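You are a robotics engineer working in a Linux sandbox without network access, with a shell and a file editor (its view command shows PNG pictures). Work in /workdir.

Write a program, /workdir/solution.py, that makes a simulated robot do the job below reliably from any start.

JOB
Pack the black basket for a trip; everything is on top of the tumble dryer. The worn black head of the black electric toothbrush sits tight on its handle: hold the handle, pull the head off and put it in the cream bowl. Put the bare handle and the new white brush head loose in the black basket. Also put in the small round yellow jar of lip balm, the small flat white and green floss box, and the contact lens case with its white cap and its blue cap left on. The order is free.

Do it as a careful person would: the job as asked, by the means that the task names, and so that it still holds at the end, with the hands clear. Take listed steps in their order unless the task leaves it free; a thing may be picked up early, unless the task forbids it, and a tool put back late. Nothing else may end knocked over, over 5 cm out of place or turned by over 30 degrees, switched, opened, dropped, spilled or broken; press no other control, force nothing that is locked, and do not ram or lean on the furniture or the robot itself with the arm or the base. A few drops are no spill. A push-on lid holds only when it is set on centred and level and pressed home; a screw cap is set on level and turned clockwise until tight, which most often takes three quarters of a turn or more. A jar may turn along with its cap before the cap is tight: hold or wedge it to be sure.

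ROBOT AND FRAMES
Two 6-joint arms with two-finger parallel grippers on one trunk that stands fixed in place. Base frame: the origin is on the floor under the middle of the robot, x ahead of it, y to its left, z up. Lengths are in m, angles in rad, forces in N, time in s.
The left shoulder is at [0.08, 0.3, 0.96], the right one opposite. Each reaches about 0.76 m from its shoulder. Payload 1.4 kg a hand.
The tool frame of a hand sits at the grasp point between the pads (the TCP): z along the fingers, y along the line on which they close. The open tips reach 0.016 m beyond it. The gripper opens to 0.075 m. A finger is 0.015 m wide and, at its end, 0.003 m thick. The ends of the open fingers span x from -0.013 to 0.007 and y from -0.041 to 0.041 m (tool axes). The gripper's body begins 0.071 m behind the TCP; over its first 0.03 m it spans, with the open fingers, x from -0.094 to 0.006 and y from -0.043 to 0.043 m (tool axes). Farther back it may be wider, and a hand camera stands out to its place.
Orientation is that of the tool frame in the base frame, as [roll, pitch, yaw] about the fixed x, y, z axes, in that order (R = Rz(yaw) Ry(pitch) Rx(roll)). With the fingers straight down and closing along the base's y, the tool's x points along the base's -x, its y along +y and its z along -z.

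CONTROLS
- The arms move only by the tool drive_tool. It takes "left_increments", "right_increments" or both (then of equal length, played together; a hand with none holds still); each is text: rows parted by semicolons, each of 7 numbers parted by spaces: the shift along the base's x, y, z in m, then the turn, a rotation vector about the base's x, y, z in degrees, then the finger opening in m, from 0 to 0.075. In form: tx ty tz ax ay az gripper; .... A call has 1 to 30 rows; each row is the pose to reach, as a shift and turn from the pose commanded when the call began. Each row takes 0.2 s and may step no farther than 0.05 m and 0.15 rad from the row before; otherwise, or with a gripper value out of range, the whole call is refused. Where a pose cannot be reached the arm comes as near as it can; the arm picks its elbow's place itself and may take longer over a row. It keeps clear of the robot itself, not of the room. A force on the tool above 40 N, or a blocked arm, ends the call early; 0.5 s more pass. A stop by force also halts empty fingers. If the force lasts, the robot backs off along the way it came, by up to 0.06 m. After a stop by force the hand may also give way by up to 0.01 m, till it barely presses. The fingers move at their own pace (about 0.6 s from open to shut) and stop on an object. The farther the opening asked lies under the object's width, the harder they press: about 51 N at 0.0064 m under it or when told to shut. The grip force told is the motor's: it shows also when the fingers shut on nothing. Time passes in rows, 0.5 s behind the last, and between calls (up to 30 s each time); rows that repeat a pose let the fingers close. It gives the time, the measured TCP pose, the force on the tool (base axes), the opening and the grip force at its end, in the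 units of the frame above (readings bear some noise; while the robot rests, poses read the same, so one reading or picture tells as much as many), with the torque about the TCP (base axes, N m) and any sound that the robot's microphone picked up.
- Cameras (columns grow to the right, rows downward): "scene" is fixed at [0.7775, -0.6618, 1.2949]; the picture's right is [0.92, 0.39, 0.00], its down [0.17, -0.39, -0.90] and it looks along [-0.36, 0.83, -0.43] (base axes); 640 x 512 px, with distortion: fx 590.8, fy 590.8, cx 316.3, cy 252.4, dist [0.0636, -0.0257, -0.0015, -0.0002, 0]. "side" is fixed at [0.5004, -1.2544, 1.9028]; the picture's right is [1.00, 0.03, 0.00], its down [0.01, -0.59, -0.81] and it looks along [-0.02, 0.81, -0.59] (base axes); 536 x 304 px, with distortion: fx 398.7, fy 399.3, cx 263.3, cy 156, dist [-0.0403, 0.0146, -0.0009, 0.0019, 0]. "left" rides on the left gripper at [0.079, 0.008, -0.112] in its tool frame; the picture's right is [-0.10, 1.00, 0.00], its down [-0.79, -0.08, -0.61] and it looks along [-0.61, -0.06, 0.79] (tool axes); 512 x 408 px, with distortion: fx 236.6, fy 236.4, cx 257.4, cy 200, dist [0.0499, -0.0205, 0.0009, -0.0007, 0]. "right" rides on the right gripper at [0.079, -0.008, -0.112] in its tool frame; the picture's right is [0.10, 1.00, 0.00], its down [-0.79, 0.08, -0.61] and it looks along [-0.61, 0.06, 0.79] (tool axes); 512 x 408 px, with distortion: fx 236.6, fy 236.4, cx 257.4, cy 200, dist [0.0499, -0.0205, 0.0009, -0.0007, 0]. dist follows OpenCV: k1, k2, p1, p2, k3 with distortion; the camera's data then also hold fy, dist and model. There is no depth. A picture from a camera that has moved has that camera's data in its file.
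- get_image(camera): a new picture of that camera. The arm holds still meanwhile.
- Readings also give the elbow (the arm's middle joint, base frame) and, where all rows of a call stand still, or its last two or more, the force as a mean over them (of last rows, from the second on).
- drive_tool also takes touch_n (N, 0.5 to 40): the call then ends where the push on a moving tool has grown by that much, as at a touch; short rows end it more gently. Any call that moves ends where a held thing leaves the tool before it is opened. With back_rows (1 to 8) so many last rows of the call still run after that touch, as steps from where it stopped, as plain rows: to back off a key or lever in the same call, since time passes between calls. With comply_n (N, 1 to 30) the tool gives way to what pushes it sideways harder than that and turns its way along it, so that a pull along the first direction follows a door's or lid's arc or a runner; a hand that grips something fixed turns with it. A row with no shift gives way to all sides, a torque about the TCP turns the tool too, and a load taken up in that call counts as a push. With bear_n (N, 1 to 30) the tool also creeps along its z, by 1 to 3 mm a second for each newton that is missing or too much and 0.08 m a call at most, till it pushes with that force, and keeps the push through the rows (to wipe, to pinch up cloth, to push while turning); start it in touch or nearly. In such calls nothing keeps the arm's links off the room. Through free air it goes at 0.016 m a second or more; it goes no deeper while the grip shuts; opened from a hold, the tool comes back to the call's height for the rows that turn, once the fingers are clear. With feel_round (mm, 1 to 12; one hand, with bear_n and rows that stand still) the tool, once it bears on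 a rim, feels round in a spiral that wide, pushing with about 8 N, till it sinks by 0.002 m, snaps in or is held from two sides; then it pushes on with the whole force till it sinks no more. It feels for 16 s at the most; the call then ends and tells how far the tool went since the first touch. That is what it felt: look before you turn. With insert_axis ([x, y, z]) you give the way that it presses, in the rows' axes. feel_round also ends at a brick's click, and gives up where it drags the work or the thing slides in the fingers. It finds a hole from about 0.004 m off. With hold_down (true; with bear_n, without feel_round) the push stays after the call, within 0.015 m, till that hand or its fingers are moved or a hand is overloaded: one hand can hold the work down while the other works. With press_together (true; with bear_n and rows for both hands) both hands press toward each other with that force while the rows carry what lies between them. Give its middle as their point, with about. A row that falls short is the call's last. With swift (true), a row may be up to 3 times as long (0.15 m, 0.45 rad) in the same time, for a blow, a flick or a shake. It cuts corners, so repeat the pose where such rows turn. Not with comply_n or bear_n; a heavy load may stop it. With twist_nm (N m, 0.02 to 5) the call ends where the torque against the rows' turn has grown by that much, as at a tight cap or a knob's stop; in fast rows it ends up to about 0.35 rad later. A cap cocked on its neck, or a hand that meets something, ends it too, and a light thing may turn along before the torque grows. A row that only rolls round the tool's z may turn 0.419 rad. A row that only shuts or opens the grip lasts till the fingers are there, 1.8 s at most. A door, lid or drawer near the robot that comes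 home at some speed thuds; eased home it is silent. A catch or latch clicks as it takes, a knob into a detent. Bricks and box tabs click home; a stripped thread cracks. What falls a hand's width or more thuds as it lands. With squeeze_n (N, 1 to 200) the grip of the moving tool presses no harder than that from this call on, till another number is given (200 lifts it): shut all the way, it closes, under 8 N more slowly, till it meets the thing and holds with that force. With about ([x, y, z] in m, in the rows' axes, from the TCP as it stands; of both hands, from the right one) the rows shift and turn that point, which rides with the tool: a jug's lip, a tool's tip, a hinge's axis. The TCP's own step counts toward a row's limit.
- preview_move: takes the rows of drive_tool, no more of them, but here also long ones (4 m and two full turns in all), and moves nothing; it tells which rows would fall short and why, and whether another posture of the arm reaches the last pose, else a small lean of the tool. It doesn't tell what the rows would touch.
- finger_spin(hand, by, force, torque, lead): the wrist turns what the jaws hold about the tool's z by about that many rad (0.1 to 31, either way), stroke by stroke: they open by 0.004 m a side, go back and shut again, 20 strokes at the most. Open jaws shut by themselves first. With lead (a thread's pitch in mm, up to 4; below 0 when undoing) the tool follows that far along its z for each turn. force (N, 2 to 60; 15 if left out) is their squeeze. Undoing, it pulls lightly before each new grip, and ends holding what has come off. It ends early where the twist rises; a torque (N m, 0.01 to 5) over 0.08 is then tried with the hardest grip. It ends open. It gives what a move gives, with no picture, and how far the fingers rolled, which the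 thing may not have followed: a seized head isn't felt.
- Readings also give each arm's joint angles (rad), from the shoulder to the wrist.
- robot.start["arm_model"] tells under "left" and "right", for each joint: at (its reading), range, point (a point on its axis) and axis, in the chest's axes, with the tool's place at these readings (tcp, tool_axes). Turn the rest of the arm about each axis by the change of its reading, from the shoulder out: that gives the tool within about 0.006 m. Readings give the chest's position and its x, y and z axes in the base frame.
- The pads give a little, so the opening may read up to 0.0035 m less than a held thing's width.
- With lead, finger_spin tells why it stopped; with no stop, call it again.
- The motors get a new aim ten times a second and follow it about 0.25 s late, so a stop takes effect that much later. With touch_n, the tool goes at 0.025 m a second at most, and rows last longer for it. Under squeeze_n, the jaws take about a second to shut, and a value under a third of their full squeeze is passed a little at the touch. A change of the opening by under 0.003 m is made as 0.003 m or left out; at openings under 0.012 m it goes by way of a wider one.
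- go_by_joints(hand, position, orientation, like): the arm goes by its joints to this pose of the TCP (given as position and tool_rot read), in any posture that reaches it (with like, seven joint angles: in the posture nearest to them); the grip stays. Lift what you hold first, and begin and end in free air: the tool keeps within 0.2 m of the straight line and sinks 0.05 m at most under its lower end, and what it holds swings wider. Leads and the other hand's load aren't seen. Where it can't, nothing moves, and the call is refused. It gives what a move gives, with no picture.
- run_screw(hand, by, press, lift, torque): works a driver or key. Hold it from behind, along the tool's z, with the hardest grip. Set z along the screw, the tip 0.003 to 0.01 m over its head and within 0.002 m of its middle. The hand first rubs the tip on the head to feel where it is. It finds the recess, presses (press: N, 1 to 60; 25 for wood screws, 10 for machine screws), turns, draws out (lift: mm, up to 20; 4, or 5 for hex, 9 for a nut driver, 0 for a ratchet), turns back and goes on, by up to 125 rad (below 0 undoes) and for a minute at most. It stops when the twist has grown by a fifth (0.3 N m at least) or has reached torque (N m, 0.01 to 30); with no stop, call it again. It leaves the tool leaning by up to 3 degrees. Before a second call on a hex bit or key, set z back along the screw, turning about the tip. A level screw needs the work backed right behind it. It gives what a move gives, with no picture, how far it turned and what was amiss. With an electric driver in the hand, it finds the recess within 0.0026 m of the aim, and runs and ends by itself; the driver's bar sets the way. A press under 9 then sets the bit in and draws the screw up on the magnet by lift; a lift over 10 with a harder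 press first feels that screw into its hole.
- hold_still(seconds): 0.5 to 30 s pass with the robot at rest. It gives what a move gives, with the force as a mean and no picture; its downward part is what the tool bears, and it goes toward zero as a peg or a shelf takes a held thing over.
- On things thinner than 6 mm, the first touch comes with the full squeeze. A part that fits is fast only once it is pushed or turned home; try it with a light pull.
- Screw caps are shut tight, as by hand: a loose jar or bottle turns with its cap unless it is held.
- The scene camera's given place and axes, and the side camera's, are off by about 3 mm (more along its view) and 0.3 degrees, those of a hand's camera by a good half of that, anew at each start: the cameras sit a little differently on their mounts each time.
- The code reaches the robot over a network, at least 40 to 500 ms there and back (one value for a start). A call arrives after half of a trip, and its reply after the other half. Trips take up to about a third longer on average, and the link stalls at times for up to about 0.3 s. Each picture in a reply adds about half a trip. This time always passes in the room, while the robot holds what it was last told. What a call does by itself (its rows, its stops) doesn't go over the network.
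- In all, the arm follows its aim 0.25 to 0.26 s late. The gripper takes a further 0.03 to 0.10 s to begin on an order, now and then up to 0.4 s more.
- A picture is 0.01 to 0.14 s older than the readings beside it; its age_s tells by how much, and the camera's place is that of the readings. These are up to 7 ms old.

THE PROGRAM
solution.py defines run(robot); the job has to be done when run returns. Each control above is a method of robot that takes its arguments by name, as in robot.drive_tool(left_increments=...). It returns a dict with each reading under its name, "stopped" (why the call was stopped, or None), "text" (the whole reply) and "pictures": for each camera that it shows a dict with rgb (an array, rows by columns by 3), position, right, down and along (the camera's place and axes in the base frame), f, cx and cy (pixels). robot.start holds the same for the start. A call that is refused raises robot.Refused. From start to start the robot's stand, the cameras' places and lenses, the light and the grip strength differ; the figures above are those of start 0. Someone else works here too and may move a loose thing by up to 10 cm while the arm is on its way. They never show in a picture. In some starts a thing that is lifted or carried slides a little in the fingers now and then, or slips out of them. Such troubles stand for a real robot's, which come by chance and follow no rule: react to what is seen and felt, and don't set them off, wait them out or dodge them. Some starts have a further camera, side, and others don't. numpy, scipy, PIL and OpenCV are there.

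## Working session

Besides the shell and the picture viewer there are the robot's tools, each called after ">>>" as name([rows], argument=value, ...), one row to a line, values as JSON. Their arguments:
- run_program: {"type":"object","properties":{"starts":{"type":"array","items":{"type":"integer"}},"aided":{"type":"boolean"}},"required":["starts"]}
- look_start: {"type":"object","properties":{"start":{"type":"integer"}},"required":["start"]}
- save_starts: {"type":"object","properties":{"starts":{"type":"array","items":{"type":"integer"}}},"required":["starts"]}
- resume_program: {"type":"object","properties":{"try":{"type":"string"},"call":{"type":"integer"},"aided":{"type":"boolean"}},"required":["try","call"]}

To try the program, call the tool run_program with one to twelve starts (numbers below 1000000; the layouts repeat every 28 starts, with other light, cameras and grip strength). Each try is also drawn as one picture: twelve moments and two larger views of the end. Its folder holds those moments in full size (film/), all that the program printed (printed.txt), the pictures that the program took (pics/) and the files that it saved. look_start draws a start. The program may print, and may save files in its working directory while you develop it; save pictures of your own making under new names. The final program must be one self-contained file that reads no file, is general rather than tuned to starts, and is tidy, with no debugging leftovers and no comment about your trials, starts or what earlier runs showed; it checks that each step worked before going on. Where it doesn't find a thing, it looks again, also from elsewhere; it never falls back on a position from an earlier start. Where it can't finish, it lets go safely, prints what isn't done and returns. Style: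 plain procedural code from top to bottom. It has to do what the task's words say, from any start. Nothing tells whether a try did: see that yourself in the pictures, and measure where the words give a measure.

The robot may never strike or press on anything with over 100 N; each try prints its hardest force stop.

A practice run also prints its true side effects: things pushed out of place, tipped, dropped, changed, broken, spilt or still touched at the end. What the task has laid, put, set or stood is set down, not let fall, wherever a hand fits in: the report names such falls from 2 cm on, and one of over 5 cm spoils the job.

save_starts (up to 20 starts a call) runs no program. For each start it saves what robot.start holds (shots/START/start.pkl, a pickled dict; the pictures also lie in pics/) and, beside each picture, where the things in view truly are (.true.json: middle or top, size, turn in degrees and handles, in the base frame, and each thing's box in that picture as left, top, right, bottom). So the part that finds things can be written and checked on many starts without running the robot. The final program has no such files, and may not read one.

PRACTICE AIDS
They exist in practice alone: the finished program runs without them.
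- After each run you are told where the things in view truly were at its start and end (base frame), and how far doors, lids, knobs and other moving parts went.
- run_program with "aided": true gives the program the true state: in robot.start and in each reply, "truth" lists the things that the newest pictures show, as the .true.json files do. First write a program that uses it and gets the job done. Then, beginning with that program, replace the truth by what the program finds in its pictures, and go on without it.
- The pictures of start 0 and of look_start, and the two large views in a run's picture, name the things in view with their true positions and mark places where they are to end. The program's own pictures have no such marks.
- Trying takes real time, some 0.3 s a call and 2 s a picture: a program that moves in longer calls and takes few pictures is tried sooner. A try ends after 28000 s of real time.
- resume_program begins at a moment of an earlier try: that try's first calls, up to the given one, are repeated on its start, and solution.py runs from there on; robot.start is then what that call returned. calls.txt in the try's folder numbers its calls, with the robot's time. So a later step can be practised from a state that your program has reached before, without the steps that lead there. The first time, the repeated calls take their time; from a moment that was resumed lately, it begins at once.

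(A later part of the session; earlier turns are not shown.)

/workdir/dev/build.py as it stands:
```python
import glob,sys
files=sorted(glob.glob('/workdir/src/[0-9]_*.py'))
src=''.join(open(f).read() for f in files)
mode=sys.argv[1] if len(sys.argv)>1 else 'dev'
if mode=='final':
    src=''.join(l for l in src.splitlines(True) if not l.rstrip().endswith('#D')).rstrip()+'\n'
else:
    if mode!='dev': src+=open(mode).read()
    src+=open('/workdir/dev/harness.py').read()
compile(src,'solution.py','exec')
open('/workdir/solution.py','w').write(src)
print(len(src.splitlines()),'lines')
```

```bash
cd /workdir && cat src/2_vision.py
```

```text
# ---------------------------------------------------------------- seeing

FINGER_TIP = np.array([(0.009, 0, 0.013), (0.009, 0.002, 0.013), (-0.001, 0, 0.013),
                       (0.009, 0.008, -0.019), (-0.03, 0, -0.019), (0.009, 0, -0.019)])
FINGER_ROOT = np.array([(0.009, 0.008, -0.019), (-0.03, 0, -0.019), (0.009, 0, -0.019),
                        (0.009, 0.024, -0.053), (0.008, 0.024, -0.072), (0.008, 0, -0.072),
                        (-0.06, 0, -0.045), (-0.06, 0.024, -0.075)])
PALM = np.array(combinations([-0.094, 0.009], [-0.05, 0.05], [-0.064, -0.13])).T
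WRIST = np.array(combinations([-0.13, -0.01], [-0.04, 0.04], [-0.1, -0.28])).T
STALK = np.array(combinations([-0.02, 0.097], [-0.02, 0.02], [-0.095, -0.13])).T


def hand_bodies(gap):
    fingers = [(body + [0, gap / 2, 0]) * [1, side, 1] for body in (FINGER_TIP, FINGER_ROOT) for side in (-1, 1)]
    return fingers + [PALM]


def pixels(view, points):
    """Where points, given in the camera's frame, lie in the picture."""
    lens = view["lens"]
    k1, k2, p1, p2, k3 = lens["dist"]
    depth = np.maximum(points[..., 2], 1e-3)
    x, y = np.clip(points[..., 0] / depth, -6, 6), np.clip(points[..., 1] / depth, -6, 6)
    r2 = np.minimum(x * x + y * y, 2.2)
    radial = 1 + r2 * (k1 + r2 * (k2 + r2 * k3))
    return np.stack([lens["f"] * (x * radial + 2 * p1 * x * y + p2 * (r2 + 2 * x * x)) + lens["cx"],
                     lens["fy"] * (y * radial + p1 * (r2 + 2 * y * y) + 2 * p2 * x * y) + lens["cy"]], -1)


def ahead(points):
    """The corners of a convex body, cut off just before the camera."""
    front, back = points[points[:, 2] >= 0.02], points[points[:, 2] < 0.02]
    share = (front[:, None, 2:] - 0.02) / (front[:, None, 2:] - back[None, :, 2:])
    return np.concatenate([front, (front[:, None] + share * (back[None] - front[:, None])).reshape(-1, 3)])


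def footprint(view, bodies, pose, margin):
    """The pixels that convex bodies at this pose cover."""
    mask = np.zeros(view["shape"], np.uint8)
    for body in bodies:
        points = ahead(moved(inv(view["camera"]) @ pose, body))
        if len(points) > 2:
            corners = np.round(pixels(view, points)).astype(np.int32)
            cv2.fillConvexPoly(mask, cv2.convexHull(corners), 1)
    return cv2.dilate(mask, cv2.getStructuringElement(cv2.MORPH_ELLIPSE, (2 * margin + 1,) * 2)) > 0


def sample(image, spots):
    """Values of a picture between its pixels; NaN outside it."""
    flat = spots.reshape(-1, 2).astype(np.float32)
    padded = np.pad(flat, ((0, 1024 - len(flat) % 1024), (0, 0))).reshape(-1, 1024, 2)
    values = cv2.remap(image, padded, None, cv2.INTER_LINEAR, borderValue=np.nan)
    return values.ravel()[:len(flat)].reshape(spots.shape[:-1])


def make_view(camera, picture):
    """Turns a picture into colour maps that do not depend on the light, with the hands masked out."""
    read = shift(*picture["position"])
    read[:3, :3] = Rotation.from_matrix(np.transpose([picture[key] for key in ("right", "down", "along")])).as_matrix()
    rgb = cv2.GaussianBlur(np.asarray(picture["rgb"], np.float32), (0, 0), 0.7)
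    view = dict(name=camera, seen=[], lens=picture, shape=rgb.shape[:2], read=read, camera=read)
    if camera in HANDS:
        view["camera"] = correction(camera, read_angles(camera), joint_errors(camera)) @ read
    hidden = np.zeros(view["shape"], bool)
    for hand in HANDS:
        bodies = hand_bodies(finger_gap(hand)) + ([] if hand == camera else [WRIST, STALK])
        hidden |= footprint(view, bodies, tool_pose(hand), 4 if hand == camera else 7)
    grey = rgb.mean(2)
    white = np.percentile(grey[~hidden], 80)
    surface = rgb[~hidden & (grey > 0.55 * white) & (rgb.max(2) < 248)]
    tint = np.median(surface / surface.mean(1, keepdims=True), 0) if len(surface) > 200 else np.ones(3)
    red, green, blue = np.moveaxis(rgb / tint.astype(np.float32), 2, 0)
    level = 0.5 * cv2.GaussianBlur(grey, (0, 0), 4) + 0.2 * white
    light = grey / white
    view["colours"] = dict(
        black=-np.log(np.minimum(light, 0.7) + 0.05) / 0.5,
        white=np.log(np.maximum(light, 0.15)) / 0.05,
        yellow=(red - blue) / level / 0.25,
        blue=(blue - red) / level / 0.25,
        green=(green - red) / level / 0.12,
        teal=((green + blue) / 2 - red) / level / 0.07,
        cream=cv2.GaussianBlur(red - blue, (0, 0), 0.8) / level / 0.045)
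    view["colours"]["dark"] = view["colours"]["black"]
    smooth = cv2.GaussianBlur(rgb / tint.astype(np.float32), (0, 0), 0.8)
    red, green, blue = np.moveaxis(smooth / (smooth.mean(2, keepdims=True) + 0.05 * white), 2, 0)
    view["marks"] = dict(
        jet=light < 0.26,
        black=light < 0.45,
        yellow=(red - blue > 0.4) & (green - blue > 0.2),
        blue=(blue - green > 0.22) & (blue - green > 1.8 * (green - red)),
        green=(green - red > 0.25) & (green > blue - 0.03),
        teal=(green - red > 0.1) & (blue - red > 0.1) & (np.abs(blue - green) < 0.15),
        mint=(green - red > 0.07) & (green - blue > 0.03) & (light > 0.25),
        print=(green - red > 0.035) & (light > 0.25),
        pale=light > 0.3,
        light=light > 0.45,
        cream=(view["colours"]["cream"] > 1.5) & (view["colours"]["cream"] < 8))
    view["detail"] = view["colours"]["white"] - cv2.GaussianBlur(view["colours"]["white"], (0, 0), 3)
    view["hidden"] = hidden
    return view


def colour_maps(view, name, hidden):
    return {colour: np.where(hidden, np.nan, view["colours"][colour]).astype(np.float32)
            for colour, _ in THINGS[name]["parts"]}


def outline(view, name, relative, spacing):
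    """Points along a thing's outline (in its own frame), with outward normals in the picture and colours."""
    hulls = []
    for colour, body in THINGS[name]["parts"]:
        points = ahead(moved(relative, body))
        if len(points) > 2:
            flat = points[:, :2] / points[:, 2:] * view["lens"]["f"]
            order = cv2.convexHull(flat.astype(np.float32), returnPoints=False)[:, 0]
            edges = np.roll(flat[order], -1, 0) - flat[order]
            lengths = np.linalg.norm(edges, axis=1) + 1e-9
            hulls.append((colour, points[order], flat[order], lengths, edges[:, ::-1] * [1, -1] / lengths[:, None]))
    spots, normals, colours = [np.zeros((0, 3))], [np.zeros((0, 2))], []
    for index, (colour, points, flat, lengths, outward) in enumerate(hulls):
        ends = np.r_[0, np.cumsum(lengths)]
        along = np.arange(spacing / 2, ends[-1], spacing)
        edge = np.searchsorted(ends, along) - 1
        share = ((along - ends[edge]) / lengths[edge])[:, None]
        first, second = points[edge], np.roll(points, -1, 0)[edge]
        share = share / second[:, 2:] / (share / second[:, 2:] + (1 - share) / first[:, 2:])
        spot = first + share * (second - first)
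        seen = spot[:, :2] / spot[:, 2:] * view["lens"]["f"]
        keep = np.abs(seen).max(1) < 0.8 * view["shape"][1]
        for other, (_, _, corners, _, sides) in enumerate(hulls):
            if other != index and not (other == 0 and THINGS[name].get("covered")):
                keep &= (seen @ sides.T - (corners * sides).sum(1)).max(1) > 1
        spots.append(spot[keep])
        normals.append(outward[edge][keep])
        colours += [colour] * keep.sum()
    return moved(inv(relative), np.concatenate(spots)), np.concatenate(normals), np.array(colours, str)


def match_edges(view, maps, name, relative, reach):
    """For each outline point, the strongest edge of its colour within reach pixels (NaN if none)."""
    points, normals, colours = outline(view, name, relative, 3)
    spots = pixels(view, moved(relative, points))
    steps = span(-reach - 1.5, reach + 1.5, 0.5)
    profiles = np.full((len(points), len(steps)), np.nan)
    for colour, image in maps.items():
        mine = colours == colour
        profiles[mine] = sample(image, spots[mine, None] + normals[mine, None] * steps[:, None])
    drops = profiles[:, :-4] - profiles[:, 4:]
    if name == "bowl":
        # Its shadow has nearly the same tint, but only the bowl has sharp edges.
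        detail = sample(view["detail"], spots[:, None] + normals[:, None] * steps[:, None])
        drops = 0.6 * (np.clip(drops, -1, 1.5) + np.minimum(np.abs(detail[:, :-4] - detail[:, 4:]), 2)) - 0.1
    visible = np.isfinite(drops[:, drops.shape[1] // 2])
    drops = np.nan_to_num(drops, nan=-1)
    beside = np.array([drops[:, :-2], drops[:, 2:]])
    peaks = (drops[:, 1:-1] >= beside.max(0)) & (beside.min(0) > 0)
    nearness = 1 - 0.4 * np.abs(steps[3:-3]) / reach
    best = (drops[:, 1:-1] * peaks * nearness).argmax(1)
    before, peak, after = (drops[np.arange(len(best)), best + k] for k in range(3))
    offset = steps[3:-3][best] + 0.25 * (before - after) / np.minimum(before - 2 * peak + after, -1e-6)
    offset[~visible | (peak < 0.35) | ~peaks[np.arange(len(best)), best]] = np.nan
    return points, normals, colours, spots + normals * offset[:, None], visible


def fit_outline(view, maps, name, relative_of, prior, spread, start, reaches):
    """Fits the values that relative_of turns into the thing's pose in the camera's frame.

    Gives the values, their spread and, for each colour, the share of the visible outline that lies on
    edges and the share of the outline that is visible. One more value takes up the swelling by blur.
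    """
    prior, values = np.r_[prior, 0.3], np.r_[start, 0.3]
    certainty = np.diag(np.r_[np.zeros(len(start)), 1 / 0.5 ** 2])
    certainty[:-1, :-1] = inv(spread)
    for reach in reaches:
        points, normals, colours, edges, visible = match_edges(view, maps, name, relative_of(values[:-1]), reach)
        found = np.isfinite(edges[:, 0])

        def misses(guess):
            spots = pixels(view, moved(relative_of(guess[:-1]), points[found]))
            return ((spots - edges[found]) * normals[found]).sum(1) - guess[-1]

        miss = misses(values)
        slopes = np.transpose([(misses(values + 1e-5 * unit) - miss) / 1e-5 for unit in np.eye(len(values))])
        for _ in range(4):
            weights = np.where(colours[found] == "white", 0.1, 0.3) / (1 + (miss / max(0.8, reach / 3)) ** 2)
            normal = slopes.T @ (weights[:, None] * slopes) + certainty
            step = np.linalg.solve(normal, slopes.T @ (weights * miss) + certainty @ (values - prior))
            values, miss = values - step, miss - slopes @ step
    good = np.zeros(len(found), bool)
    good[found] = np.abs(miss) < np.where(np.isin(colours[found], ["white", "cream"]), 2.5, 1.6)
    parts = [colours == colour for colour in maps]
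    quality = np.array([good[part].sum() / max(6, visible[part].sum()) for part in parts])
    shown = np.array([visible[part].sum() / max(1, part.sum()) for part in parts])
    return values[:-1], inv(normal)[:-1, :-1], quality, shown


def signs_of(view, name, relative, hidden, unseen):
    """For each of a thing's signs, how far the share of its patch that shows it lies over the least share."""
    shares = []
    for mark, points, least in THINGS[name].get("signs", []):
        image = np.where(hidden, np.nan, view["marks"][mark]).astype(np.float32)
        values = sample(image, pixels(view, moved(relative, points)))
        values = values[np.isfinite(values)]
        shares.append(values.mean() - least if len(values) > len(points) / 2 else unseen)
    return np.array(shares + [0])


def sight_range(name):
    return 0.55 if THINGS[name]["size"][3] > 0.04 else 0.4


def guesses(view, maps, name, hidden, near):
    """The most likely x, y and yaw of a thing that rests on the top, best first."""
    thing = THINGS[name]
    step = 0.008 if thing["size"][3] > 0.04 else 0.003
    anchor = np.array(thing["anchor"], float)
    xs, ys = span(*WORK_X, step), span(*WORK_Y, step)
    grid = np.transpose(combinations(xs, ys, [top() + anchor[2]]))
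    taken = hidden.copy()
    for other, pose in state["places"].items():
        if other in thing.get("lookalikes", ()):
            taken |= footprint(view, [thing_points(other)], pose, 10)
        elif other in view["seen"] and other != name:
            taken |= footprint(view, [thing_points(other)], pose, 5)
    mark = (view["marks"][thing["mark"]] & ~taken).astype(np.float32)
    seeds = sample(mark, pixels(view, moved(inv(view["camera"]), grid))) > 0.5
    halo = np.ones((2 * thing.get("halo", 0) + 1,) * 2, np.uint8)
    seeds = cv2.dilate(seeds.reshape(len(xs), -1).astype(np.uint8), halo).ravel() > 0
    if near is not None:
        seeds &= np.linalg.norm(grid - moved(near, anchor[None]), axis=1) < 0.03
    grid = grid[seeds & (np.linalg.norm(grid - view["camera"][:3, 3], axis=1) < sight_range(name))]
    cells = np.unique(np.floor(grid[:, :2] / 0.06), axis=0, return_inverse=True)[1].ravel()
    yaws = np.arange(0, max(thing["period"], 1), 20) * DEG
    if near is not None and thing["period"] and thing["size"][0] > 0.05:
        yaws = heading(near) + np.array([-20, 0, 20]) * DEG
    fine = np.array([-8, -4, 0, 4, 8] if thing["period"] else [0]) * DEG
    weights = {colour: 0.4 if colour == "white" else 1 for colour in maps}
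    results = []
    for cell in np.unique(cells):
        spots = grid[cells == cell]
        for yaw in yaws:
            relative = inv(view["camera"]) @ shift(*spots.mean(0)) @ turn("z", yaw) @ shift(*-anchor)
            extent = view["lens"]["f"] * thing["size"][0] / max(relative[2, 3], 0.05)
            points, normals, colours = outline(view, name, relative, max(extent / 9, 2))
            if len(points) < 12:
                continue
            outward = np.c_[normals, np.zeros(len(normals))] @ relative[:3, :3] * step
            x, spin = combinations(np.arange(len(spots)), yaw + fine)
            poses = shift(*spots[x].T) @ turn("z", spin) @ shift(*-anchor)
            relatives = (inv(view["camera"]) @ poses).astype(np.float32)
            scores = 0
            for colour, image in maps.items():
                mine = colours == colour
                inner, outer = (sample(image, pixels(view, moved(relatives, probes.astype(np.float32))))
                                for probes in (points[mine] - outward[mine], points[mine] + outward[mine]))
                contrast = np.nan_to_num(np.clip(inner - outer, -1, 1), nan=0.2).sum(1) / max(mine.sum(), 1)
                scores = scores + contrast * weights[colour]
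            best = scores.argmax()
            results.append((scores[best] / sum(weights.values()), *poses[best, :2, 3], spin[best]))
    chosen = []
    for score, *place in sorted(results, reverse=True):
        distinct = all(np.abs(np.subtract(place, other) / [0.01, 0.01, 0.3]).max() > 1 for other in chosen)
        if score > 0.25 and distinct and len(chosen) < 6:
            chosen.append(np.array(place))
    return chosen


def out_of_sight(view, name):
    """Pixels that tell nothing about a thing on the top: the hands, their loads and the vessels."""
    hidden = view["hidden"].copy()
    for hand, (load, pose) in state["held"].items():
        hidden |= footprint(view, [body for _, body in THINGS[load]["parts"]], tool_pose(hand) @ pose, 8)
    if name != "basket" and "basket" in state["places"]:
        hidden |= footprint(view, [THINGS["basket"]["parts"][0][1]], state["places"]["basket"], 3)
    if name in ("worn head", "new head") and "worn head" in state["packed"]:
        hidden |= footprint(view, [upright([(0, 0.035), (0.04, 0.07), (0.07, 0.07)])], state["places"]["bowl"], 3)
    return hidden


def in_sight(view, name, pose):
    """The share of a thing at this pose that the picture would show."""
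    points = moved(inv(view["camera"]) @ pose, thing_points(name))
    if points[:, 2].min() < 0.03 or np.linalg.norm(points.mean(0)) > sight_range(name):
        return 0.0
    return np.mean(sample((~out_of_sight(view, name)).astype(np.float32), pixels(view, points)) > 0.5)


def best_fit(view, name, hidden, near):
    """The score and the pose of the best sound fit of a thing that rests on the top (0 and None if there is none)."""
    maps = colour_maps(view, name, hidden)
    to_camera = inv(view["camera"])
    spread = np.diag([0.006, 0.006, 0.15 if THINGS[name]["period"] else 1e-3]) ** 2
    starts = guesses(view, maps, name, hidden, near)
    if near is not None:
        starts.insert(0, np.r_[near[:2, 3], heading(near)])
    least = THINGS[name].get("least", 0.65)
    reaches = (20, 14, 10, 7, 5, 4, 3, 3) if name == "bowl" else (7, 5, 4, 3, 3)
    best, best_score = None, 0
    for start in starts:
        place, _, quality, visible = fit_outline(view, maps, name, lambda values: to_camera @ on_top(*values),
                                                 start, spread, start, reaches)
        signs = signs_of(view, name, to_camera @ on_top(*place), hidden, -1 if near is None else 0)
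        score = (quality * (0.7 + 0.3 * visible)).mean() + 0.5 * np.minimum(signs, 0.4).sum()
        state.setdefault("trace", []).append((name, place, quality, visible, signs, score))  #D
        shown = visible.min() > 0.55 if near is None else visible[0] > 0.25 and visible.min() > 0.1
        sound = shown and (quality >= least).all() and signs.min() >= 0
        if sound and score > best_score + 0.02:
            best, best_score = on_top(*place), score
    return best_score, best


def spot(view, name, near=None):
    """The pose of a thing that rests on the top, or None if this picture does not show it there."""
    hidden = out_of_sight(view, name)
    models = [name] + (THINGS[name].get("fallen", []) if name in state["lost"] else [])
    return max((best_fit(view, model, hidden, near) for model in models), key=lambda fit: fit[0])[1]


def sight_handle(view):
    """Corrects how far along itself the handle sits in the fingers, by the size of its butt in the picture."""
    hand = view["name"]
    pose = state["held"][hand][1]
    maps = colour_maps(view, "handle end on", view["hidden"])
    to_camera = inv(view["camera"]) @ tool_pose(hand)
    spread = np.diag([0.015, 0.001, 0.002, 0.002, 0.001, 0.12, 0.03]) ** 2
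    best_score = 0.62
    for slide in span(-0.03, 0.03, 0.01):
        values, _, [quality], [visible] = fit_outline(
            view, maps, "handle end on", lambda values: to_camera @ twist(values[1:]) @ pose @ shift(values[0]),
            np.zeros(7), spread, np.r_[slide, np.zeros(6)], (24, 16, 12, 8, 5, 3, 3))
        score = quality - 2 * abs(values[0])
        log("slide", slide, values[0], quality, visible)  #D
        if visible > 0.5 and abs(values[0]) < 0.035 and score > best_score:
            state["held"][hand], best_score = ("handle", pose @ shift(values[0])), score


def shows_inside(view, name):
    """Whether a thing's colour shows in the opening of its vessel, where that colour tells it apart."""
    if name not in COLOURED + ("worn head",) or GOALS[name][0] not in view["seen"]:
        return False
    vessel = GOALS[name][0]
    length, width, corner, height, _ = THINGS[vessel]["size"]
    rim = slab(length - 0.006, width - 0.006, max(corner - 0.006, 0), height)
    opening = footprint(view, [rim], state["places"][vessel], 0) & ~view["hidden"]
    return (view["marks"]["jet" if name == "worn head" else THINGS[name]["mark"]] & opening).sum() >= 12


def sight_basket(view):
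    """Updates the basket's place and the joint errors from the basket's outline; tells if it showed."""
    hand = view["name"]
    hidden = out_of_sight(view, "basket")
    maps = colour_maps(view, "basket", hidden)
    angles, tool = read_angles(hand), read_pose(hand)
    lens_on_tool = inv(tool) @ view["read"]

    def relative_of(values):
        camera = correction(hand, angles, values[arm_slice(hand)]) @ tool @ twist(values[16:]) @ lens_on_tool
        return inv(camera) @ shift(*values[13:15], values[12]) @ turn("z", values[15])

    def attempt(place, loose, reaches):
        prior = np.r_[state["estimate"][:13], place, np.zeros(6)]
        spread = np.diag(np.r_[np.zeros(16), [0.0013] * 3, [0.004] * 3] ** 2)
        spread[:16, :16] = state["spread"] + np.diag(np.r_[[0.0015] * 12, 0, 0.0007, 0.0007, 0.004] ** 2)
        if loose:
            spread[13:16, :] = spread[:, 13:16] = 0
            spread[13:16, 13:16] = np.diag([0.05, 0.05, 0.5]) ** 2
        values, after, [quality], [visible] = fit_outline(view, maps, "basket", relative_of,
                                                          prior, spread, prior, reaches)
        surprise = (values - prior) @ np.linalg.solve(spread, values - prior)
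        state.setdefault("trace", []).append(("basket", values[13:16], quality, visible, surprise, loose))  #D
        if quality < 0.65 or visible < (0.4 if loose else 0.25) or surprise > 35:
            return False
        state["estimate"], state["spread"] = values[:16], after[:16, :16]
        state["places"]["basket"] = on_top(*values[13:16])
        view["camera"] = correction(hand, angles, joint_errors(hand)) @ view["read"]
        return True

    unsure = np.sqrt(np.trace(state["spread"][arm_slice(hand), arm_slice(hand)])) > 4.5 * DEG
    wide = (24, 16, 12, 8, 5, 3, 3)
    if "basket" in state["places"]:
        if any(attempt(state["estimate"][13:], False, wide[first:]) for first in ([0] if unsure else [3, 1])):
            return True
    return any(attempt(place, True, wide) for place in guesses(view, maps, "basket", hidden, None)[:2])
```

```bash
cd /workdir && python dev/build.py && cat >> solution.py <<'EOF'

def peek(hand):
    pass
EOF
tail -5 solution.py
```

```text
1758 lines
    state['robot'].get_image(camera=hand)
    log('peek', hand, errors(dict(seen=[n for n in state['places'] if n in ('basket', 'bowl')])))

def peek(hand):
    pass
```

>>> run_program(starts=[106,108], aided=true)

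```text
start 106: the program ran to its end; ended at 324 s after 210 calls; force stops 0; side effects: none; picture: runs/039_start106/film.png
truly, at the start (base frame, m): electric toothbrush middle [0.506, 0.22, 0.866], turned -90.0 degrees; black brush basket top [0.48, 0.08, 0.853], turned 0.0 degrees; lip balm jar middle [0.54, -0.03, 0.863], turned -90.0 degrees; sealed floss box middle [0.47, 0.32, 0.858], turned -90.0 degrees; contact lens case middle [0.45, -0.04, 0.856], turned 0.0 degrees; new brush head middle [0.519, -0.131, 0.856], turned 0.0 degrees; worn brush head middle [0.389, 0.22, 0.865], turned -90.0 degrees; tumble dryer water tank middle [0.378, 0.308, 0.768], slid to 0.0 (shut 0.0, open 0.2); lather bowl middle [0.6, 0.32, 0.873], turned -90.0 degrees; tumble dryer start button middle [0.304, -0.135, 0.76], slid to -0.0 (shut 0.0, open 0.002); tumble dryer program dial middle [0.296, 0.125, 0.776], turned to 0.0 degrees (shut 0.0, open 315.0); black brush basket middle [0.48, 0.08, 0.895], turned 0.0 degrees; washing machine start button middle [0.324, 0.495, 0.76], slid to -0.0 (shut 0.0, open 0.002); white lens case cap middle [0.434, -0.04, 0.86], turned 0.0 degrees; blue lens case cap middle [0.466, -0.04, 0.86], turned 0.0 degrees; tumble dryer power button middle [0.304, -0.03, 0.76], slid to -0.0 (shut 0.0, open 0.002)
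truly, at the end (base frame, m): electric toothbrush middle [0.481, 0.085, 0.894], turned 86.0 degrees; lip balm jar middle [0.527, 0.096, 0.867], turned -72.0 degrees; sealed floss box middle [0.445, 0.078, 0.862], turned -176.0 degrees; new brush head middle [0.445, 0.078, 0.876], turned -96.0 degrees; tumble dryer water tank middle [0.378, 0.308, 0.768], slid to 0.0 (shut 0.0, open 0.2); worn brush head middle [0.593, 0.315, 0.882], turned 96.0 degrees; lather bowl middle [0.6, 0.32, 0.873], turned -90.0 degrees; washing machine start button middle [0.324, 0.495, 0.76], slid to -0.0 (shut 0.0, open 0.002); blue lens case cap middle [0.494, 0.1, 0.864], turned 87.0 degrees; black brush basket middle [0.48, 0.081, 0.895], turned -1.0 degrees; tumble dryer program dial middle [0.296, 0.125, 0.776], turned to 0.0 degrees (shut 0.0, open 315.0); tumble dryer start button middle [0.304, -0.135, 0.76], slid to -0.0 (shut 0.0, open 0.002); white lens case cap middle [0.493, 0.068, 0.864], turned 87.0 degrees; washing machine power button middle [0.324, 0.6, 0.76], slid to -0.0 (shut 0.0, open 0.002); blue hand towel middle [0.581, 0.585, 0.858], its own corners [[0.428, 0.484, 0.855], [0.728, 0.484, 0.854], [0.729, 0.492, 0.863], [0.431, 0.493, 0.864]], 58% lying open; tumble dryer power button middle [0.304, -0.03, 0.76], slid to -0.0 (shut 0.0, open 0.002)
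truly, parts that move: tumble dryer water tank slides from 0 (shut) to 200 (open) mm: 0 at the start, 0 to 0 on the way, 0 at the end; tumble dryer start button slides from 0 (shut) to 2 (open) mm: -0 at the start, -0 to -0 on the way, -0 at the end; tumble dryer program dial turns from 0 (shut) to 315 (open) degrees: 0 at the start, 0 to 0 on the way, 0 at the end; washing machine start button slides from 0 (shut) to 2 (open) mm: -0 at the start, -0 to -0 on the way, -0 at the end; tumble dryer power button slides from 0 (shut) to 2 (open) mm: -0 at the start, -0 to -0 on the way, -0 at the end; washing machine power button slides from 0 (shut) to 2 (open) mm: -0 at the start, -0 to -0 on the way, -0 at the end; toothbrush power button slides from 0 (shut) to 3 (open) mm: -0 at the start, -0 to -0 on the way, -0 at the end

start 108: the program ran to its end; ended at 336 s after 201 calls; force stops 0; side effects: none; picture: runs/039_start108/film.png
truly, at the start (base frame, m): electric toothbrush middle [0.556, 0.12, 0.866], turned -90.0 degrees; black brush basket top [0.53, -0.02, 0.853], turned 0.0 degrees; lip balm jar middle [0.59, -0.13, 0.863], turned -90.0 degrees; sealed floss box middle [0.52, 0.22, 0.858], turned -90.0 degrees; contact lens case middle [0.5, -0.14, 0.856], turned 0.0 degrees; new brush head middle [0.569, -0.231, 0.856], turned 0.0 degrees; tumble dryer start button middle [0.354, -0.235, 0.76], slid to -0.0 (shut 0.0, open 0.002); tumble dryer water tank middle [0.428, 0.208, 0.768], slid to 0.0 (shut 0.0, open 0.2); washing machine start button middle [0.374, 0.395, 0.76], slid to -0.0 (shut 0.0, open 0.002); white lens case cap middle [0.484, -0.14, 0.86], turned 0.0 degrees; worn brush head middle [0.439, 0.12, 0.865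], turned -90.0 degrees; blue lens case cap middle [0.516, -0.14, 0.86], turned 0.0 degrees; tumble dryer power button middle [0.354, -0.13, 0.76], slid to -0.0 (shut 0.0, open 0.002); washing machine power button middle [0.374, 0.5, 0.76], slid to -0.0 (shut 0.0, open 0.002); lather bowl middle [0.65, 0.22, 0.873], turned -90.0 degrees; blue hand towel middle [0.631, 0.485, 0.858], its own corners [[0.478, 0.384, 0.855], [0.778, 0.384, 0.854], [0.779, 0.392, 0.863], [0.481, 0.393, 0.864]], 58% lying open
truly, at the end (base frame, m): electric toothbrush middle [0.528, -0.024, 0.884], turned 79.0 degrees; black brush basket top [0.53, -0.019, 0.853], turned 0.0 degrees; lip balm jar middle [0.585, -0.003, 0.867], turned -53.0 degrees; sealed floss box middle [0.503, -0.018, 0.862], turned 175.0 degrees; new brush head middle [0.487, 0.014, 0.86], turned 89.0 degrees; tumble dryer start button middle [0.354, -0.235, 0.76], slid to -0.0 (shut 0.0, open 0.002); tumble dryer water tank middle [0.428, 0.208, 0.768], slid to 0.0 (shut 0.0, open 0.2); tumble dryer power button middle [0.354, -0.13, 0.76], slid to -0.0 (shut 0.0, open 0.002); blue hand towel middle [0.631, 0.485, 0.858], its own corners [[0.478, 0.384, 0.855], [0.778, 0.384, 0.854], [0.779, 0.392, 0.863], [0.481, 0.393, 0.864]], 58% lying open; lather bowl middle [0.65, 0.22, 0.873], turned -90.0 degrees; worn brush head middle [0.658, 0.213, 0.88], turned 131.0 degrees; black brush basket middle [0.53, -0.019, 0.895], turned 0.0 degrees; blue lens case cap middle [0.55, 0.004, 0.864], turned 92.0 degrees
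truly, parts that move: tumble dryer start button slides from 0 (shut) to 2 (open) mm: -0 at the start, -0 to -0 on the way, -0 at the end; tumble dryer water tank slides from 0 (shut) to 200 (open) mm: 0 at the start, 0 to 0 on the way, 0 at the end; washing machine start button slides from 0 (shut) to 2 (open) mm: -0 at the start, -0 to -0 on the way, -0 at the end; tumble dryer power button slides from 0 (shut) to 2 (open) mm: -0 at the start, -0 to -0 on the way, -0 at the end; washing machine power button slides from 0 (shut) to 2 (open) mm: -0 at the start, -0 to -0 on the way, -0 at the end; tumble dryer program dial turns from 0 (shut) to 315 (open) degrees: 0 at the start, 0 to 0 on the way, 0 at the end; toothbrush power button slides from 0 (shut) to 3 (open) mm: -0 at the start, -0 to -0 on the way, -0 at the end
```

```bash
cd /workdir && cat > solution.py <<'EOF'
def run(robot):
    s = robot.start
    print(s["text"][:900])
    for cam in ("left", "right", "scene"):
        o = robot.get_image(camera=cam)
        for t in o.get("truth") or []:
            if "toothbrush" in t["name"] or "worn" in t["name"]:
                print(cam, t["name"], t.get("centre"), t.get("yaw"), t.get("tilt"))
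EOF
grep "pull \|gap\|down " runs/039_start108/log.txt | sed -n 9,40p | cut -c1-200
```

```text
[108 t182] down True 0.0007 miss [-0.0025,0.0015,-0.0008] [-4.1, 1.1, 2.1] press 0.0064
[110 t184] gap 0.0273 50.8
[117 t202] handover gap 0.0269
[120 t208] pull plan [0.4114,0.149] [-106.,19.,40.,-4.] 0.0109
[125 t223] set down toothbrush (-0.123,0.166,0.000|-106,t0) [0.0008,0.0001,-0.0074] 0.0188
[130 t228] down True 0.0040 miss [-0.0001,0.,-0.0037] [4.5, 2.9, 4.8] press 0.0040
[132 t230] gap 0.0273 50.9
[137 t239] down True -0.0007 miss [-0.0008,-0.0004,0.0005] [1.0, 1.2, 4.7] press 0.0067
[139 t241] gap 0.0097 50.9
[141 t244] pull [0.009,-0.002,0.,-0.008,-0.026,-0.008] [0.013,-0.001,0.003,0.006,0.012,-0.006] 0.0097 0.0273 False
[142 t245] pull [0.018,-0.003,0.001,-0.016,-0.061,-0.01] [0.024,-0.002,0.007,0.018,0.045,0.006] 0.0097 0.0269 False
[143 t247] pull [0.028,-0.004,0.002,-0.018,-0.103,-0.011] [0.036,-0.002,0.012,0.03,0.076,0.016] 0.0097 0.0269 False
[144 t248] pull [0.039,-0.004,0.004,-0.021,-0.138,-0.014] [0.047,-0.003,0.016,0.038,0.107,0.024] 0.0097 0.0269 False
[145 t250] pull [0.051,-0.004,0.006,-0.022,-0.189,-0.016] [0.061,-0.003,0.019,0.045,0.128,0.031] 0.0094 0.0269 False
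[146 t252] pull [0.006,-0.006,0.001,-0.025,-0.025,0.011] [0.114,0.001,0.007,0.017,0.023,0.005] 0.0097 0.0269 True
[165 t282] set down handle (-0.040,0.135,0.000|-179,t0) [-0.0077,-0.003,-0.0093] 0.0224
[170 t287] down True 0.0048 miss [-0.0003,-0.0004,-0.0043] [5.4, 8.5, 2.3] press 0.0010
[172 t289] gap 0.0269 51.9
```

>>> resume_program(try="038_start108", call=146, aided=true)

```text
start 108: the program ran to its end; ended at 255 s after 3 calls; force stops 0; side effects: toothbrush is still touched; toothbrush/cap is still touched; picture: runs/040_start108/film.png
truly, at the start (base frame, m): electric toothbrush middle [0.556, 0.12, 0.866], turned -90.0 degrees; black brush basket top [0.53, -0.02, 0.853], turned 0.0 degrees; lip balm jar middle [0.59, -0.13, 0.863], turned -90.0 degrees; sealed floss box middle [0.52, 0.22, 0.858], turned -90.0 degrees; contact lens case middle [0.5, -0.14, 0.856], turned 0.0 degrees; new brush head middle [0.569, -0.231, 0.856], turned 0.0 degrees; tumble dryer start button middle [0.354, -0.235, 0.76], slid to -0.0 (shut 0.0, open 0.002); tumble dryer water tank middle [0.428, 0.208, 0.768], slid to 0.0 (shut 0.0, open 0.2); washing machine start button middle [0.374, 0.395, 0.76], slid to -0.0 (shut 0.0, open 0.002); white lens case cap middle [0.484, -0.14, 0.86], turned 0.0 degrees; worn brush head middle [0.439, 0.12, 0.865], turned -90.0 degrees; blue lens case cap middle [0.516, -0.14, 0.86], turned 0.0 degrees; tumble dryer power button middle [0.354, -0.13, 0.76], slid to -0.0 (shut 0.0, open 0.002); washing machine power button middle [0.374, 0.5, 0.76], slid to -0.0 (shut 0.0, open 0.002); lather bowl middle [0.65, 0.22, 0.873], turned -90.0 degrees; blue hand towel middle [0.631, 0.485, 0.858], its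 own corners [[0.478, 0.384, 0.855], [0.778, 0.384, 0.854], [0.779, 0.392, 0.863], [0.481, 0.393, 0.864]], 58% lying open
truly, at the end (base frame, m): electric toothbrush middle [0.389, 0.113, 0.879], turned 57.0 degrees; black brush basket top [0.53, -0.02, 0.853], turned 0.0 degrees; lip balm jar middle [0.579, -0.013, 0.867], turned -62.0 degrees; sealed floss box middle [0.509, -0.024, 0.862], turned -89.0 degrees; new brush head middle [0.493, -0.016, 0.875], turned 62.0 degrees; worn brush head middle [0.414, 0.226, 0.876], turned 61.0 degrees; toothbrush power button middle [0.382, 0.145, 0.878], slid to -0.0 (shut 0.0, open 0.003); tumble dryer water tank middle [0.428, 0.208, 0.768], slid to 0.0 (shut 0.0, open 0.2); black brush basket middle [0.53, -0.02, 0.895], turned 0.0 degrees; blue lens case cap middle [0.546, -0.001, 0.869], turned 91.0 degrees; lather bowl middle [0.65, 0.22, 0.873], turned -90.0 degrees; blue hand towel middle [0.631, 0.485, 0.858], its own corners [[0.478, 0.384, 0.855], [0.778, 0.384, 0.854], [0.779, 0.392, 0.863], [0.481, 0.393, 0.864]], 58% lying open
truly, parts that move: tumble dryer start button slides from 0 (shut) to 2 (open) mm: -0 at the start, -0 to -0 on the way, -0 at the end; tumble dryer water tank slides from 0 (shut) to 200 (open) mm: 0 at the start, 0 to 0 on the way, 0 at the end; washing machine start button slides from 0 (shut) to 2 (open) mm: -0 at the start, -0 to -0 on the way, -0 at the end; tumble dryer power button slides from 0 (shut) to 2 (open) mm: -0 at the start, -0 to -0 on the way, -0 at the end; washing machine power button slides from 0 (shut) to 2 (open) mm: -0 at the start, -0 to -0 on the way, -0 at the end; toothbrush power button slides from 0 (shut) to 3 (open) mm: -0 at the start, -0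 to -0 on the way, -0 at the end
time: 254.0
left_position: [0.4188, 0.2214, 0.8781]
left_tool_rot: [3.117, 0.459, 1.242]
left_contact_force: [-1.3, -5.5, -0.6]
left_ft_torque: [0.29, -0.12, 0.16]
left_finger_gap: 0.0094
left_finger_force: 50.5
left_joint angles: [0.122, 0.447, 0.0, 1.676, 1.093, 1.115, -1.789]
left_elbow: [0.1929, 0.2842, 1.1981]
right_position: [0.3933, 0.0963, 0.8793]
right_tool_rot: [-2.909, 0.677, -1.627]
right_contact_force: [4.9, 11.2, -2.6]
right_ft_torque: [-0.41, 0.19, -0.31]
right_finger_gap: 0.0269
right_finger_force: 50.9
right_joint angles: [0.85, 0.559, 0.0, 1.632, 0.264, 1.374, -0.513]
right_elbow: [0.1659, -0.1798, 1.184]
left joints allow a turn about the tool's z of: [0.175, -4.014]
right joints allow a turn about the tool's z of: [2.618, -1.396]
chest position: [-0.0, -0.0001, 0.9599]
chest axes: [[1.0, 0.0, 0.0], [0.0, 1.0, 0.0], [0.0, 0.0, 1.0]]
left electric toothbrush [0.389, 0.113, 0.879] 59.0 91
left worn brush head [0.414, 0.226, 0.876] 61.0 92
right electric toothbrush [0.389, 0.113, 0.879] 56.0 91
right worn brush head [0.414, 0.226, 0.876] 61.0 92
right toothbrush power button [0.382, 0.145, 0.878] None None
scene electric toothbrush [0.389, 0.113, 0.879] 57.0 91
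scene worn brush head [0.414, 0.226, 0.876] 61.0 92
scene toothbrush power button [0.382, 0.145, 0.878] None None
```

>>> resume_program(try="038_start108", call=148, aided=true)

```text
start 108: the program ran to its end; ended at 259 s after 3 calls; force stops 0; side effects: toothbrush is still touched; toothbrush/cap is still touched; picture: runs/041_start108/film.png
truly, at the start (base frame, m): electric toothbrush middle [0.556, 0.12, 0.866], turned -90.0 degrees; black brush basket top [0.53, -0.02, 0.853], turned 0.0 degrees; lip balm jar middle [0.59, -0.13, 0.863], turned -90.0 degrees; sealed floss box middle [0.52, 0.22, 0.858], turned -90.0 degrees; contact lens case middle [0.5, -0.14, 0.856], turned 0.0 degrees; new brush head middle [0.569, -0.231, 0.856], turned 0.0 degrees; tumble dryer start button middle [0.354, -0.235, 0.76], slid to -0.0 (shut 0.0, open 0.002); tumble dryer water tank middle [0.428, 0.208, 0.768], slid to 0.0 (shut 0.0, open 0.2); washing machine start button middle [0.374, 0.395, 0.76], slid to -0.0 (shut 0.0, open 0.002); white lens case cap middle [0.484, -0.14, 0.86], turned 0.0 degrees; worn brush head middle [0.439, 0.12, 0.865], turned -90.0 degrees; blue lens case cap middle [0.516, -0.14, 0.86], turned 0.0 degrees; tumble dryer power button middle [0.354, -0.13, 0.76], slid to -0.0 (shut 0.0, open 0.002); washing machine power button middle [0.374, 0.5, 0.76], slid to -0.0 (shut 0.0, open 0.002); lather bowl middle [0.65, 0.22, 0.873], turned -90.0 degrees; blue hand towel middle [0.631, 0.485, 0.858], its own corners [[0.478, 0.384, 0.855], [0.778, 0.384, 0.854], [0.779, 0.392, 0.863], [0.481, 0.393, 0.864]], 58% lying open
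truly, at the end (base frame, m): electric toothbrush middle [0.404, 0.142, 0.865], turned -163.0 degrees; black brush basket top [0.53, -0.02, 0.853], turned 0.0 degrees; worn brush head middle [0.428, 0.256, 0.866], turned -146.0 degrees; toothbrush power button middle [0.397, 0.175, 0.865], slid to -0.0 (shut 0.0, open 0.003); tumble dryer water tank middle [0.428, 0.208, 0.768], slid to 0.0 (shut 0.0, open 0.2); tumble dryer program dial middle [0.346, 0.025, 0.776], turned to 0.0 degrees (shut 0.0, open 315.0); black brush basket middle [0.53, -0.02, 0.895], turned 0.0 degrees; lather bowl middle [0.65, 0.22, 0.873], turned -90.0 degrees; blue hand towel middle [0.631, 0.485, 0.858], its own corners [[0.478, 0.384, 0.855], [0.778, 0.384, 0.854], [0.779, 0.392, 0.863], [0.481, 0.393, 0.864]], 58% lying open; washing machine program dial middle [0.366, 0.655, 0.776], turned to 0.0 degrees (shut 0.0, open 315.0)
truly, parts that move: tumble dryer start button slides from 0 (shut) to 2 (open) mm: -0 at the start, -0 to -0 on the way, -0 at the end; tumble dryer water tank slides from 0 (shut) to 200 (open) mm: 0 at the start, 0 to 0 on the way, 0 at the end; washing machine start button slides from 0 (shut) to 2 (open) mm: -0 at the start, -0 to -0 on the way, -0 at the end; tumble dryer power button slides from 0 (shut) to 2 (open) mm: -0 at the start, -0 to -0 on the way, -0 at the end; washing machine power button slides from 0 (shut) to 2 (open) mm: -0 at the start, -0 to -0 on the way, -0 at the end; toothbrush power button slides from 0 (shut) to 3 (open) mm: -0 at the start, -0 to -0 on the way, -0 at the end; tumble dryer program dial turns from 0 (shut) to 315 (open) degrees: 0 at the start, 0 to 0 on the way, 0 at the end; washing machine program dial turns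 from 0 (shut) to 315 (open) degrees: 0 at the start, 0 to 0 on the way, 0 at the end
time: 257.9
left_position: [0.4323, 0.2462, 0.8696]
left_tool_rot: [3.086, 0.363, 1.249]
left_contact_force: [2.0, 0.9, 2.0]
left_ft_torque: [-0.23, -0.01, 0.01]
left_finger_gap: 0.0094
left_finger_force: 50.5
left_joint angles: [0.093, 0.449, 0.0, 1.7, 1.021, 1.206, -1.794]
left_elbow: [0.1939, 0.2882, 1.1981]
right_position: [0.4168, 0.1276, 0.8808]
right_tool_rot: [-2.871, 0.651, -1.632]
right_contact_force: [-5.4, -7.9, 0.7]
right_ft_torque: [0.09, -0.07, 0.0]
right_finger_gap: 0.0
right_finger_force: 36.3
right_joint angles: [0.873, 0.705, 0.0, 1.382, 0.368, 1.438, -0.497]
right_elbow: [0.1829, -0.1538, 1.161]
left joints allow a turn about the tool's z of: [0.175, -4.014]
right joints allow a turn about the tool's z of: [2.618, -1.571]
chest position: [-0.0, -0.0001, 0.9599]
chest axes: [[1.0, 0.0, 0.0], [0.0, 1.0, 0.0], [0.0, 0.0, 1.0]]
left electric toothbrush [0.405, 0.142, 0.865] -163.0 89
left worn brush head [0.428, 0.256, 0.866] -145.0 89
left toothbrush power button [0.397, 0.175, 0.865] None None
right electric toothbrush [0.404, 0.142, 0.865] -163.0 89
right worn brush head [0.428, 0.256, 0.866] -145.0 89
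right toothbrush power button [0.397, 0.175, 0.865] None None
scene electric toothbrush [0.404, 0.142, 0.865] -163.0 89
scene worn brush head [0.428, 0.256, 0.866] -146.0 89
scene toothbrush power button [0.397, 0.175, 0.865] None None
```

```bash
cd /workdir && cat > solution.py <<'EOF'
def run(robot):
    s = robot.start
    print([l for l in s["text"].splitlines() if any(k in l for k in ("position", "gap", "heard", "stop"))])
    for k in range(5):
        o = robot.get_image(camera="left")
        for t in o.get("truth") or []:
            if "toothbrush" in t["name"] or "worn" in t["name"]:
                print(o["time"], t["name"], t.get("centre"), t.get("yaw"), t.get("tilt"))
        robot.hold_still(seconds=1)
EOF
```

```text
(no output)
```

>>> resume_program(try="038_start108", call=149, aided=true)

```text
start 108: the program crashed; ended at 260 s after 1 calls; force stops 0; side effects: none; picture: runs/042_start108/film.png
truly, at the start (base frame, m): electric toothbrush middle [0.556, 0.12, 0.866], turned -90.0 degrees; black brush basket top [0.53, -0.02, 0.853], turned 0.0 degrees; lip balm jar middle [0.59, -0.13, 0.863], turned -90.0 degrees; sealed floss box middle [0.52, 0.22, 0.858], turned -90.0 degrees; contact lens case middle [0.5, -0.14, 0.856], turned 0.0 degrees; new brush head middle [0.569, -0.231, 0.856], turned 0.0 degrees; tumble dryer start button middle [0.354, -0.235, 0.76], slid to -0.0 (shut 0.0, open 0.002); tumble dryer water tank middle [0.428, 0.208, 0.768], slid to 0.0 (shut 0.0, open 0.2); washing machine start button middle [0.374, 0.395, 0.76], slid to -0.0 (shut 0.0, open 0.002); white lens case cap middle [0.484, -0.14, 0.86], turned 0.0 degrees; worn brush head middle [0.439, 0.12, 0.865], turned -90.0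 degrees; blue lens case cap middle [0.516, -0.14, 0.86], turned 0.0 degrees; tumble dryer power button middle [0.354, -0.13, 0.76], slid to -0.0 (shut 0.0, open 0.002); washing machine power button middle [0.374, 0.5, 0.76], slid to -0.0 (shut 0.0, open 0.002); lather bowl middle [0.65, 0.22, 0.873], turned -90.0 degrees; blue hand towel middle [0.631, 0.485, 0.858], its own corners [[0.478, 0.384, 0.855], [0.778, 0.384, 0.854], [0.779, 0.392, 0.863], [0.481, 0.393, 0.864]], 58% lying open
truly, at the end (base frame, m): electric toothbrush middle [0.396, 0.144, 0.864], turned 166.0 degrees; black brush basket top [0.53, -0.02, 0.853], turned 0.0 degrees; worn brush head middle [0.421, 0.258, 0.862], turned 166.0 degrees; tumble dryer water tank middle [0.428, 0.208, 0.768], slid to 0.0 (shut 0.0, open 0.2); tumble dryer program dial middle [0.346, 0.025, 0.776], turned to 0.0 degrees (shut 0.0, open 315.0); black brush basket middle [0.53, -0.02, 0.895], turned 0.0 degrees; lather bowl middle [0.65, 0.22, 0.873], turned -90.0 degrees; blue hand towel middle [0.631, 0.485, 0.858], its own corners [[0.478, 0.384, 0.855], [0.778, 0.384, 0.854], [0.779, 0.392, 0.863], [0.481, 0.393, 0.864]], 58% lying open; washing machine program dial middle [0.366, 0.655, 0.776], turned to 0.0 degrees (shut 0.0, open 315.0)
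truly, parts that move: tumble dryer start button slides from 0 (shut) to 2 (open) mm: -0 at the start, -0 to -0 on the way, -0 at the end; tumble dryer water tank slides from 0 (shut) to 200 (open) mm: 0 at the start, 0 to 0 on the way, 0 at the end; washing machine start button slides from 0 (shut) to 2 (open) mm: -0 at the start, -0 to -0 on the way, -0 at the end; tumble dryer power button slides from 0 (shut) to 2 (open) mm: -0 at the start, -0 to -0 on the way, -0 at the end; washing machine power button slides from 0 (shut) to 2 (open) mm: -0 at the start, -0 to -0 on the way, -0 at the end; toothbrush power button slides from 0 (shut) to 3 (open) mm: -0 at the start, -0 to -0 on the way, -0 at the end; tumble dryer program dial turns from 0 (shut) to 315 (open) degrees: 0 at the start, 0 to 0 on the way, 0 at the end; washing machine program dial turns from 0 (shut) to 315 (open) degrees: 0 at the start, 0 to 0 on the way, 0 at the end
['left_position: [0.4303, 0.2465, 0.8681]', 'left_finger_gap: 0.0367', 'right_position: [0.4131, 0.128, 0.8789]', 'right_finger_gap: 0.0', 'chest position: [-0.0, -0.0001, 0.9599]']
Traceback (most recent call last):
  File "solution.py", line 8, in run
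    print(o["time"], t["name"], t.get("centre"), t.get("yaw"), t.get("tilt"))
          ~^^^^^^^^
KeyError: 'time'
```

```bash
cd /workdir && sed -i 's/o\["time"\]/k/' solution.py
```

```text
(no output)
```

>>> resume_program(try="038_start108", call=149, aided=true)

```text
start 108: the program ran to its end; ended at 270 s after 10 calls; force stops 0; side effects: none; picture: runs/043_start108/film.png
truly, at the start (base frame, m): electric toothbrush middle [0.556, 0.12, 0.866], turned -90.0 degrees; black brush basket top [0.53, -0.02, 0.853], turned 0.0 degrees; lip balm jar middle [0.59, -0.13, 0.863], turned -90.0 degrees; sealed floss box middle [0.52, 0.22, 0.858], turned -90.0 degrees; contact lens case middle [0.5, -0.14, 0.856], turned 0.0 degrees; new brush head middle [0.569, -0.231, 0.856], turned 0.0 degrees; tumble dryer start button middle [0.354, -0.235, 0.76], slid to -0.0 (shut 0.0, open 0.002); tumble dryer water tank middle [0.428, 0.208, 0.768], slid to 0.0 (shut 0.0, open 0.2); washing machine start button middle [0.374, 0.395, 0.76], slid to -0.0 (shut 0.0, open 0.002); white lens case cap middle [0.484, -0.14, 0.86], turned 0.0 degrees; worn brush head middle [0.439, 0.12, 0.865], turned -90.0 degrees; blue lens case cap middle [0.516, -0.14, 0.86], turned 0.0 degrees; tumble dryer power button middle [0.354, -0.13, 0.76], slid to -0.0 (shut 0.0, open 0.002); washing machine power button middle [0.374, 0.5, 0.76], slid to -0.0 (shut 0.0, open 0.002); lather bowl middle [0.65, 0.22, 0.873], turned -90.0 degrees; blue hand towel middle [0.631, 0.485, 0.858], its own corners [[0.478, 0.384, 0.855], [0.778, 0.384, 0.854], [0.779, 0.392, 0.863], [0.481, 0.393, 0.864]], 58% lying open
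truly, at the end (base frame, m): electric toothbrush middle [0.396, 0.144, 0.864], turned 166.0 degrees; black brush basket top [0.53, -0.02, 0.853], turned 0.0 degrees; worn brush head middle [0.421, 0.258, 0.862], turned 166.0 degrees; tumble dryer water tank middle [0.428, 0.208, 0.768], slid to 0.0 (shut 0.0, open 0.2); tumble dryer program dial middle [0.346, 0.025, 0.776], turned to 0.0 degrees (shut 0.0, open 315.0); black brush basket middle [0.53, -0.02, 0.895], turned 0.0 degrees; lather bowl middle [0.65, 0.22, 0.873], turned -90.0 degrees; blue hand towel middle [0.631, 0.485, 0.858], its own corners [[0.478, 0.384, 0.855], [0.778, 0.384, 0.854], [0.779, 0.392, 0.863], [0.481, 0.393, 0.864]], 58% lying open; washing machine program dial middle [0.366, 0.655, 0.776], turned to 0.0 degrees (shut 0.0, open 315.0)
truly, parts that move: tumble dryer start button slides from 0 (shut) to 2 (open) mm: -0 at the start, -0 to -0 on the way, -0 at the end; tumble dryer water tank slides from 0 (shut) to 200 (open) mm: 0 at the start, 0 to 0 on the way, 0 at the end; washing machine start button slides from 0 (shut) to 2 (open) mm: -0 at the start, -0 to -0 on the way, -0 at the end; tumble dryer power button slides from 0 (shut) to 2 (open) mm: -0 at the start, -0 to -0 on the way, -0 at the end; washing machine power button slides from 0 (shut) to 2 (open) mm: -0 at the start, -0 to -0 on the way, -0 at the end; toothbrush power button slides from 0 (shut) to 3 (open) mm: -0 at the start, -0 to -0 on the way, -0 at the end; tumble dryer program dial turns from 0 (shut) to 315 (open) degrees: 0 at the start, 0 to 0 on the way, 0 at the end; washing machine program dial turns from 0 (shut) to 315 (open) degrees: 0 at the start, 0 to 0 on the way, 0 at the end
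['left_position: [0.4303, 0.2465, 0.8681]', 'left_finger_gap: 0.0367', 'right_position: [0.4131, 0.128, 0.8789]', 'right_finger_gap: 0.0', 'chest position: [-0.0, -0.0001, 0.9599]']
0 electric toothbrush [0.396, 0.144, 0.864] 166.0 90
0 worn brush head [0.421, 0.258, 0.862] 166.0 90
0 toothbrush power button [0.391, 0.176, 0.855] None None
1 electric toothbrush [0.396, 0.144, 0.864] 166.0 90
1 worn brush head [0.421, 0.258, 0.862] 166.0 90
1 toothbrush power button [0.391, 0.176, 0.855] None None
2 electric toothbrush [0.396, 0.144, 0.864] 166.0 90
2 worn brush head [0.421, 0.258, 0.862] 166.0 90
2 toothbrush power button [0.391, 0.176, 0.855] None None
3 electric toothbrush [0.396, 0.144, 0.864] 166.0 90
3 worn brush head [0.421, 0.258, 0.862] 166.0 90
3 toothbrush power button [0.391, 0.176, 0.855] None None
4 electric toothbrush [0.396, 0.144, 0.864] 166.0 90
4 worn brush head [0.421, 0.258, 0.862] 166.0 90
4 toothbrush power button [0.391, 0.176, 0.855] None None
```

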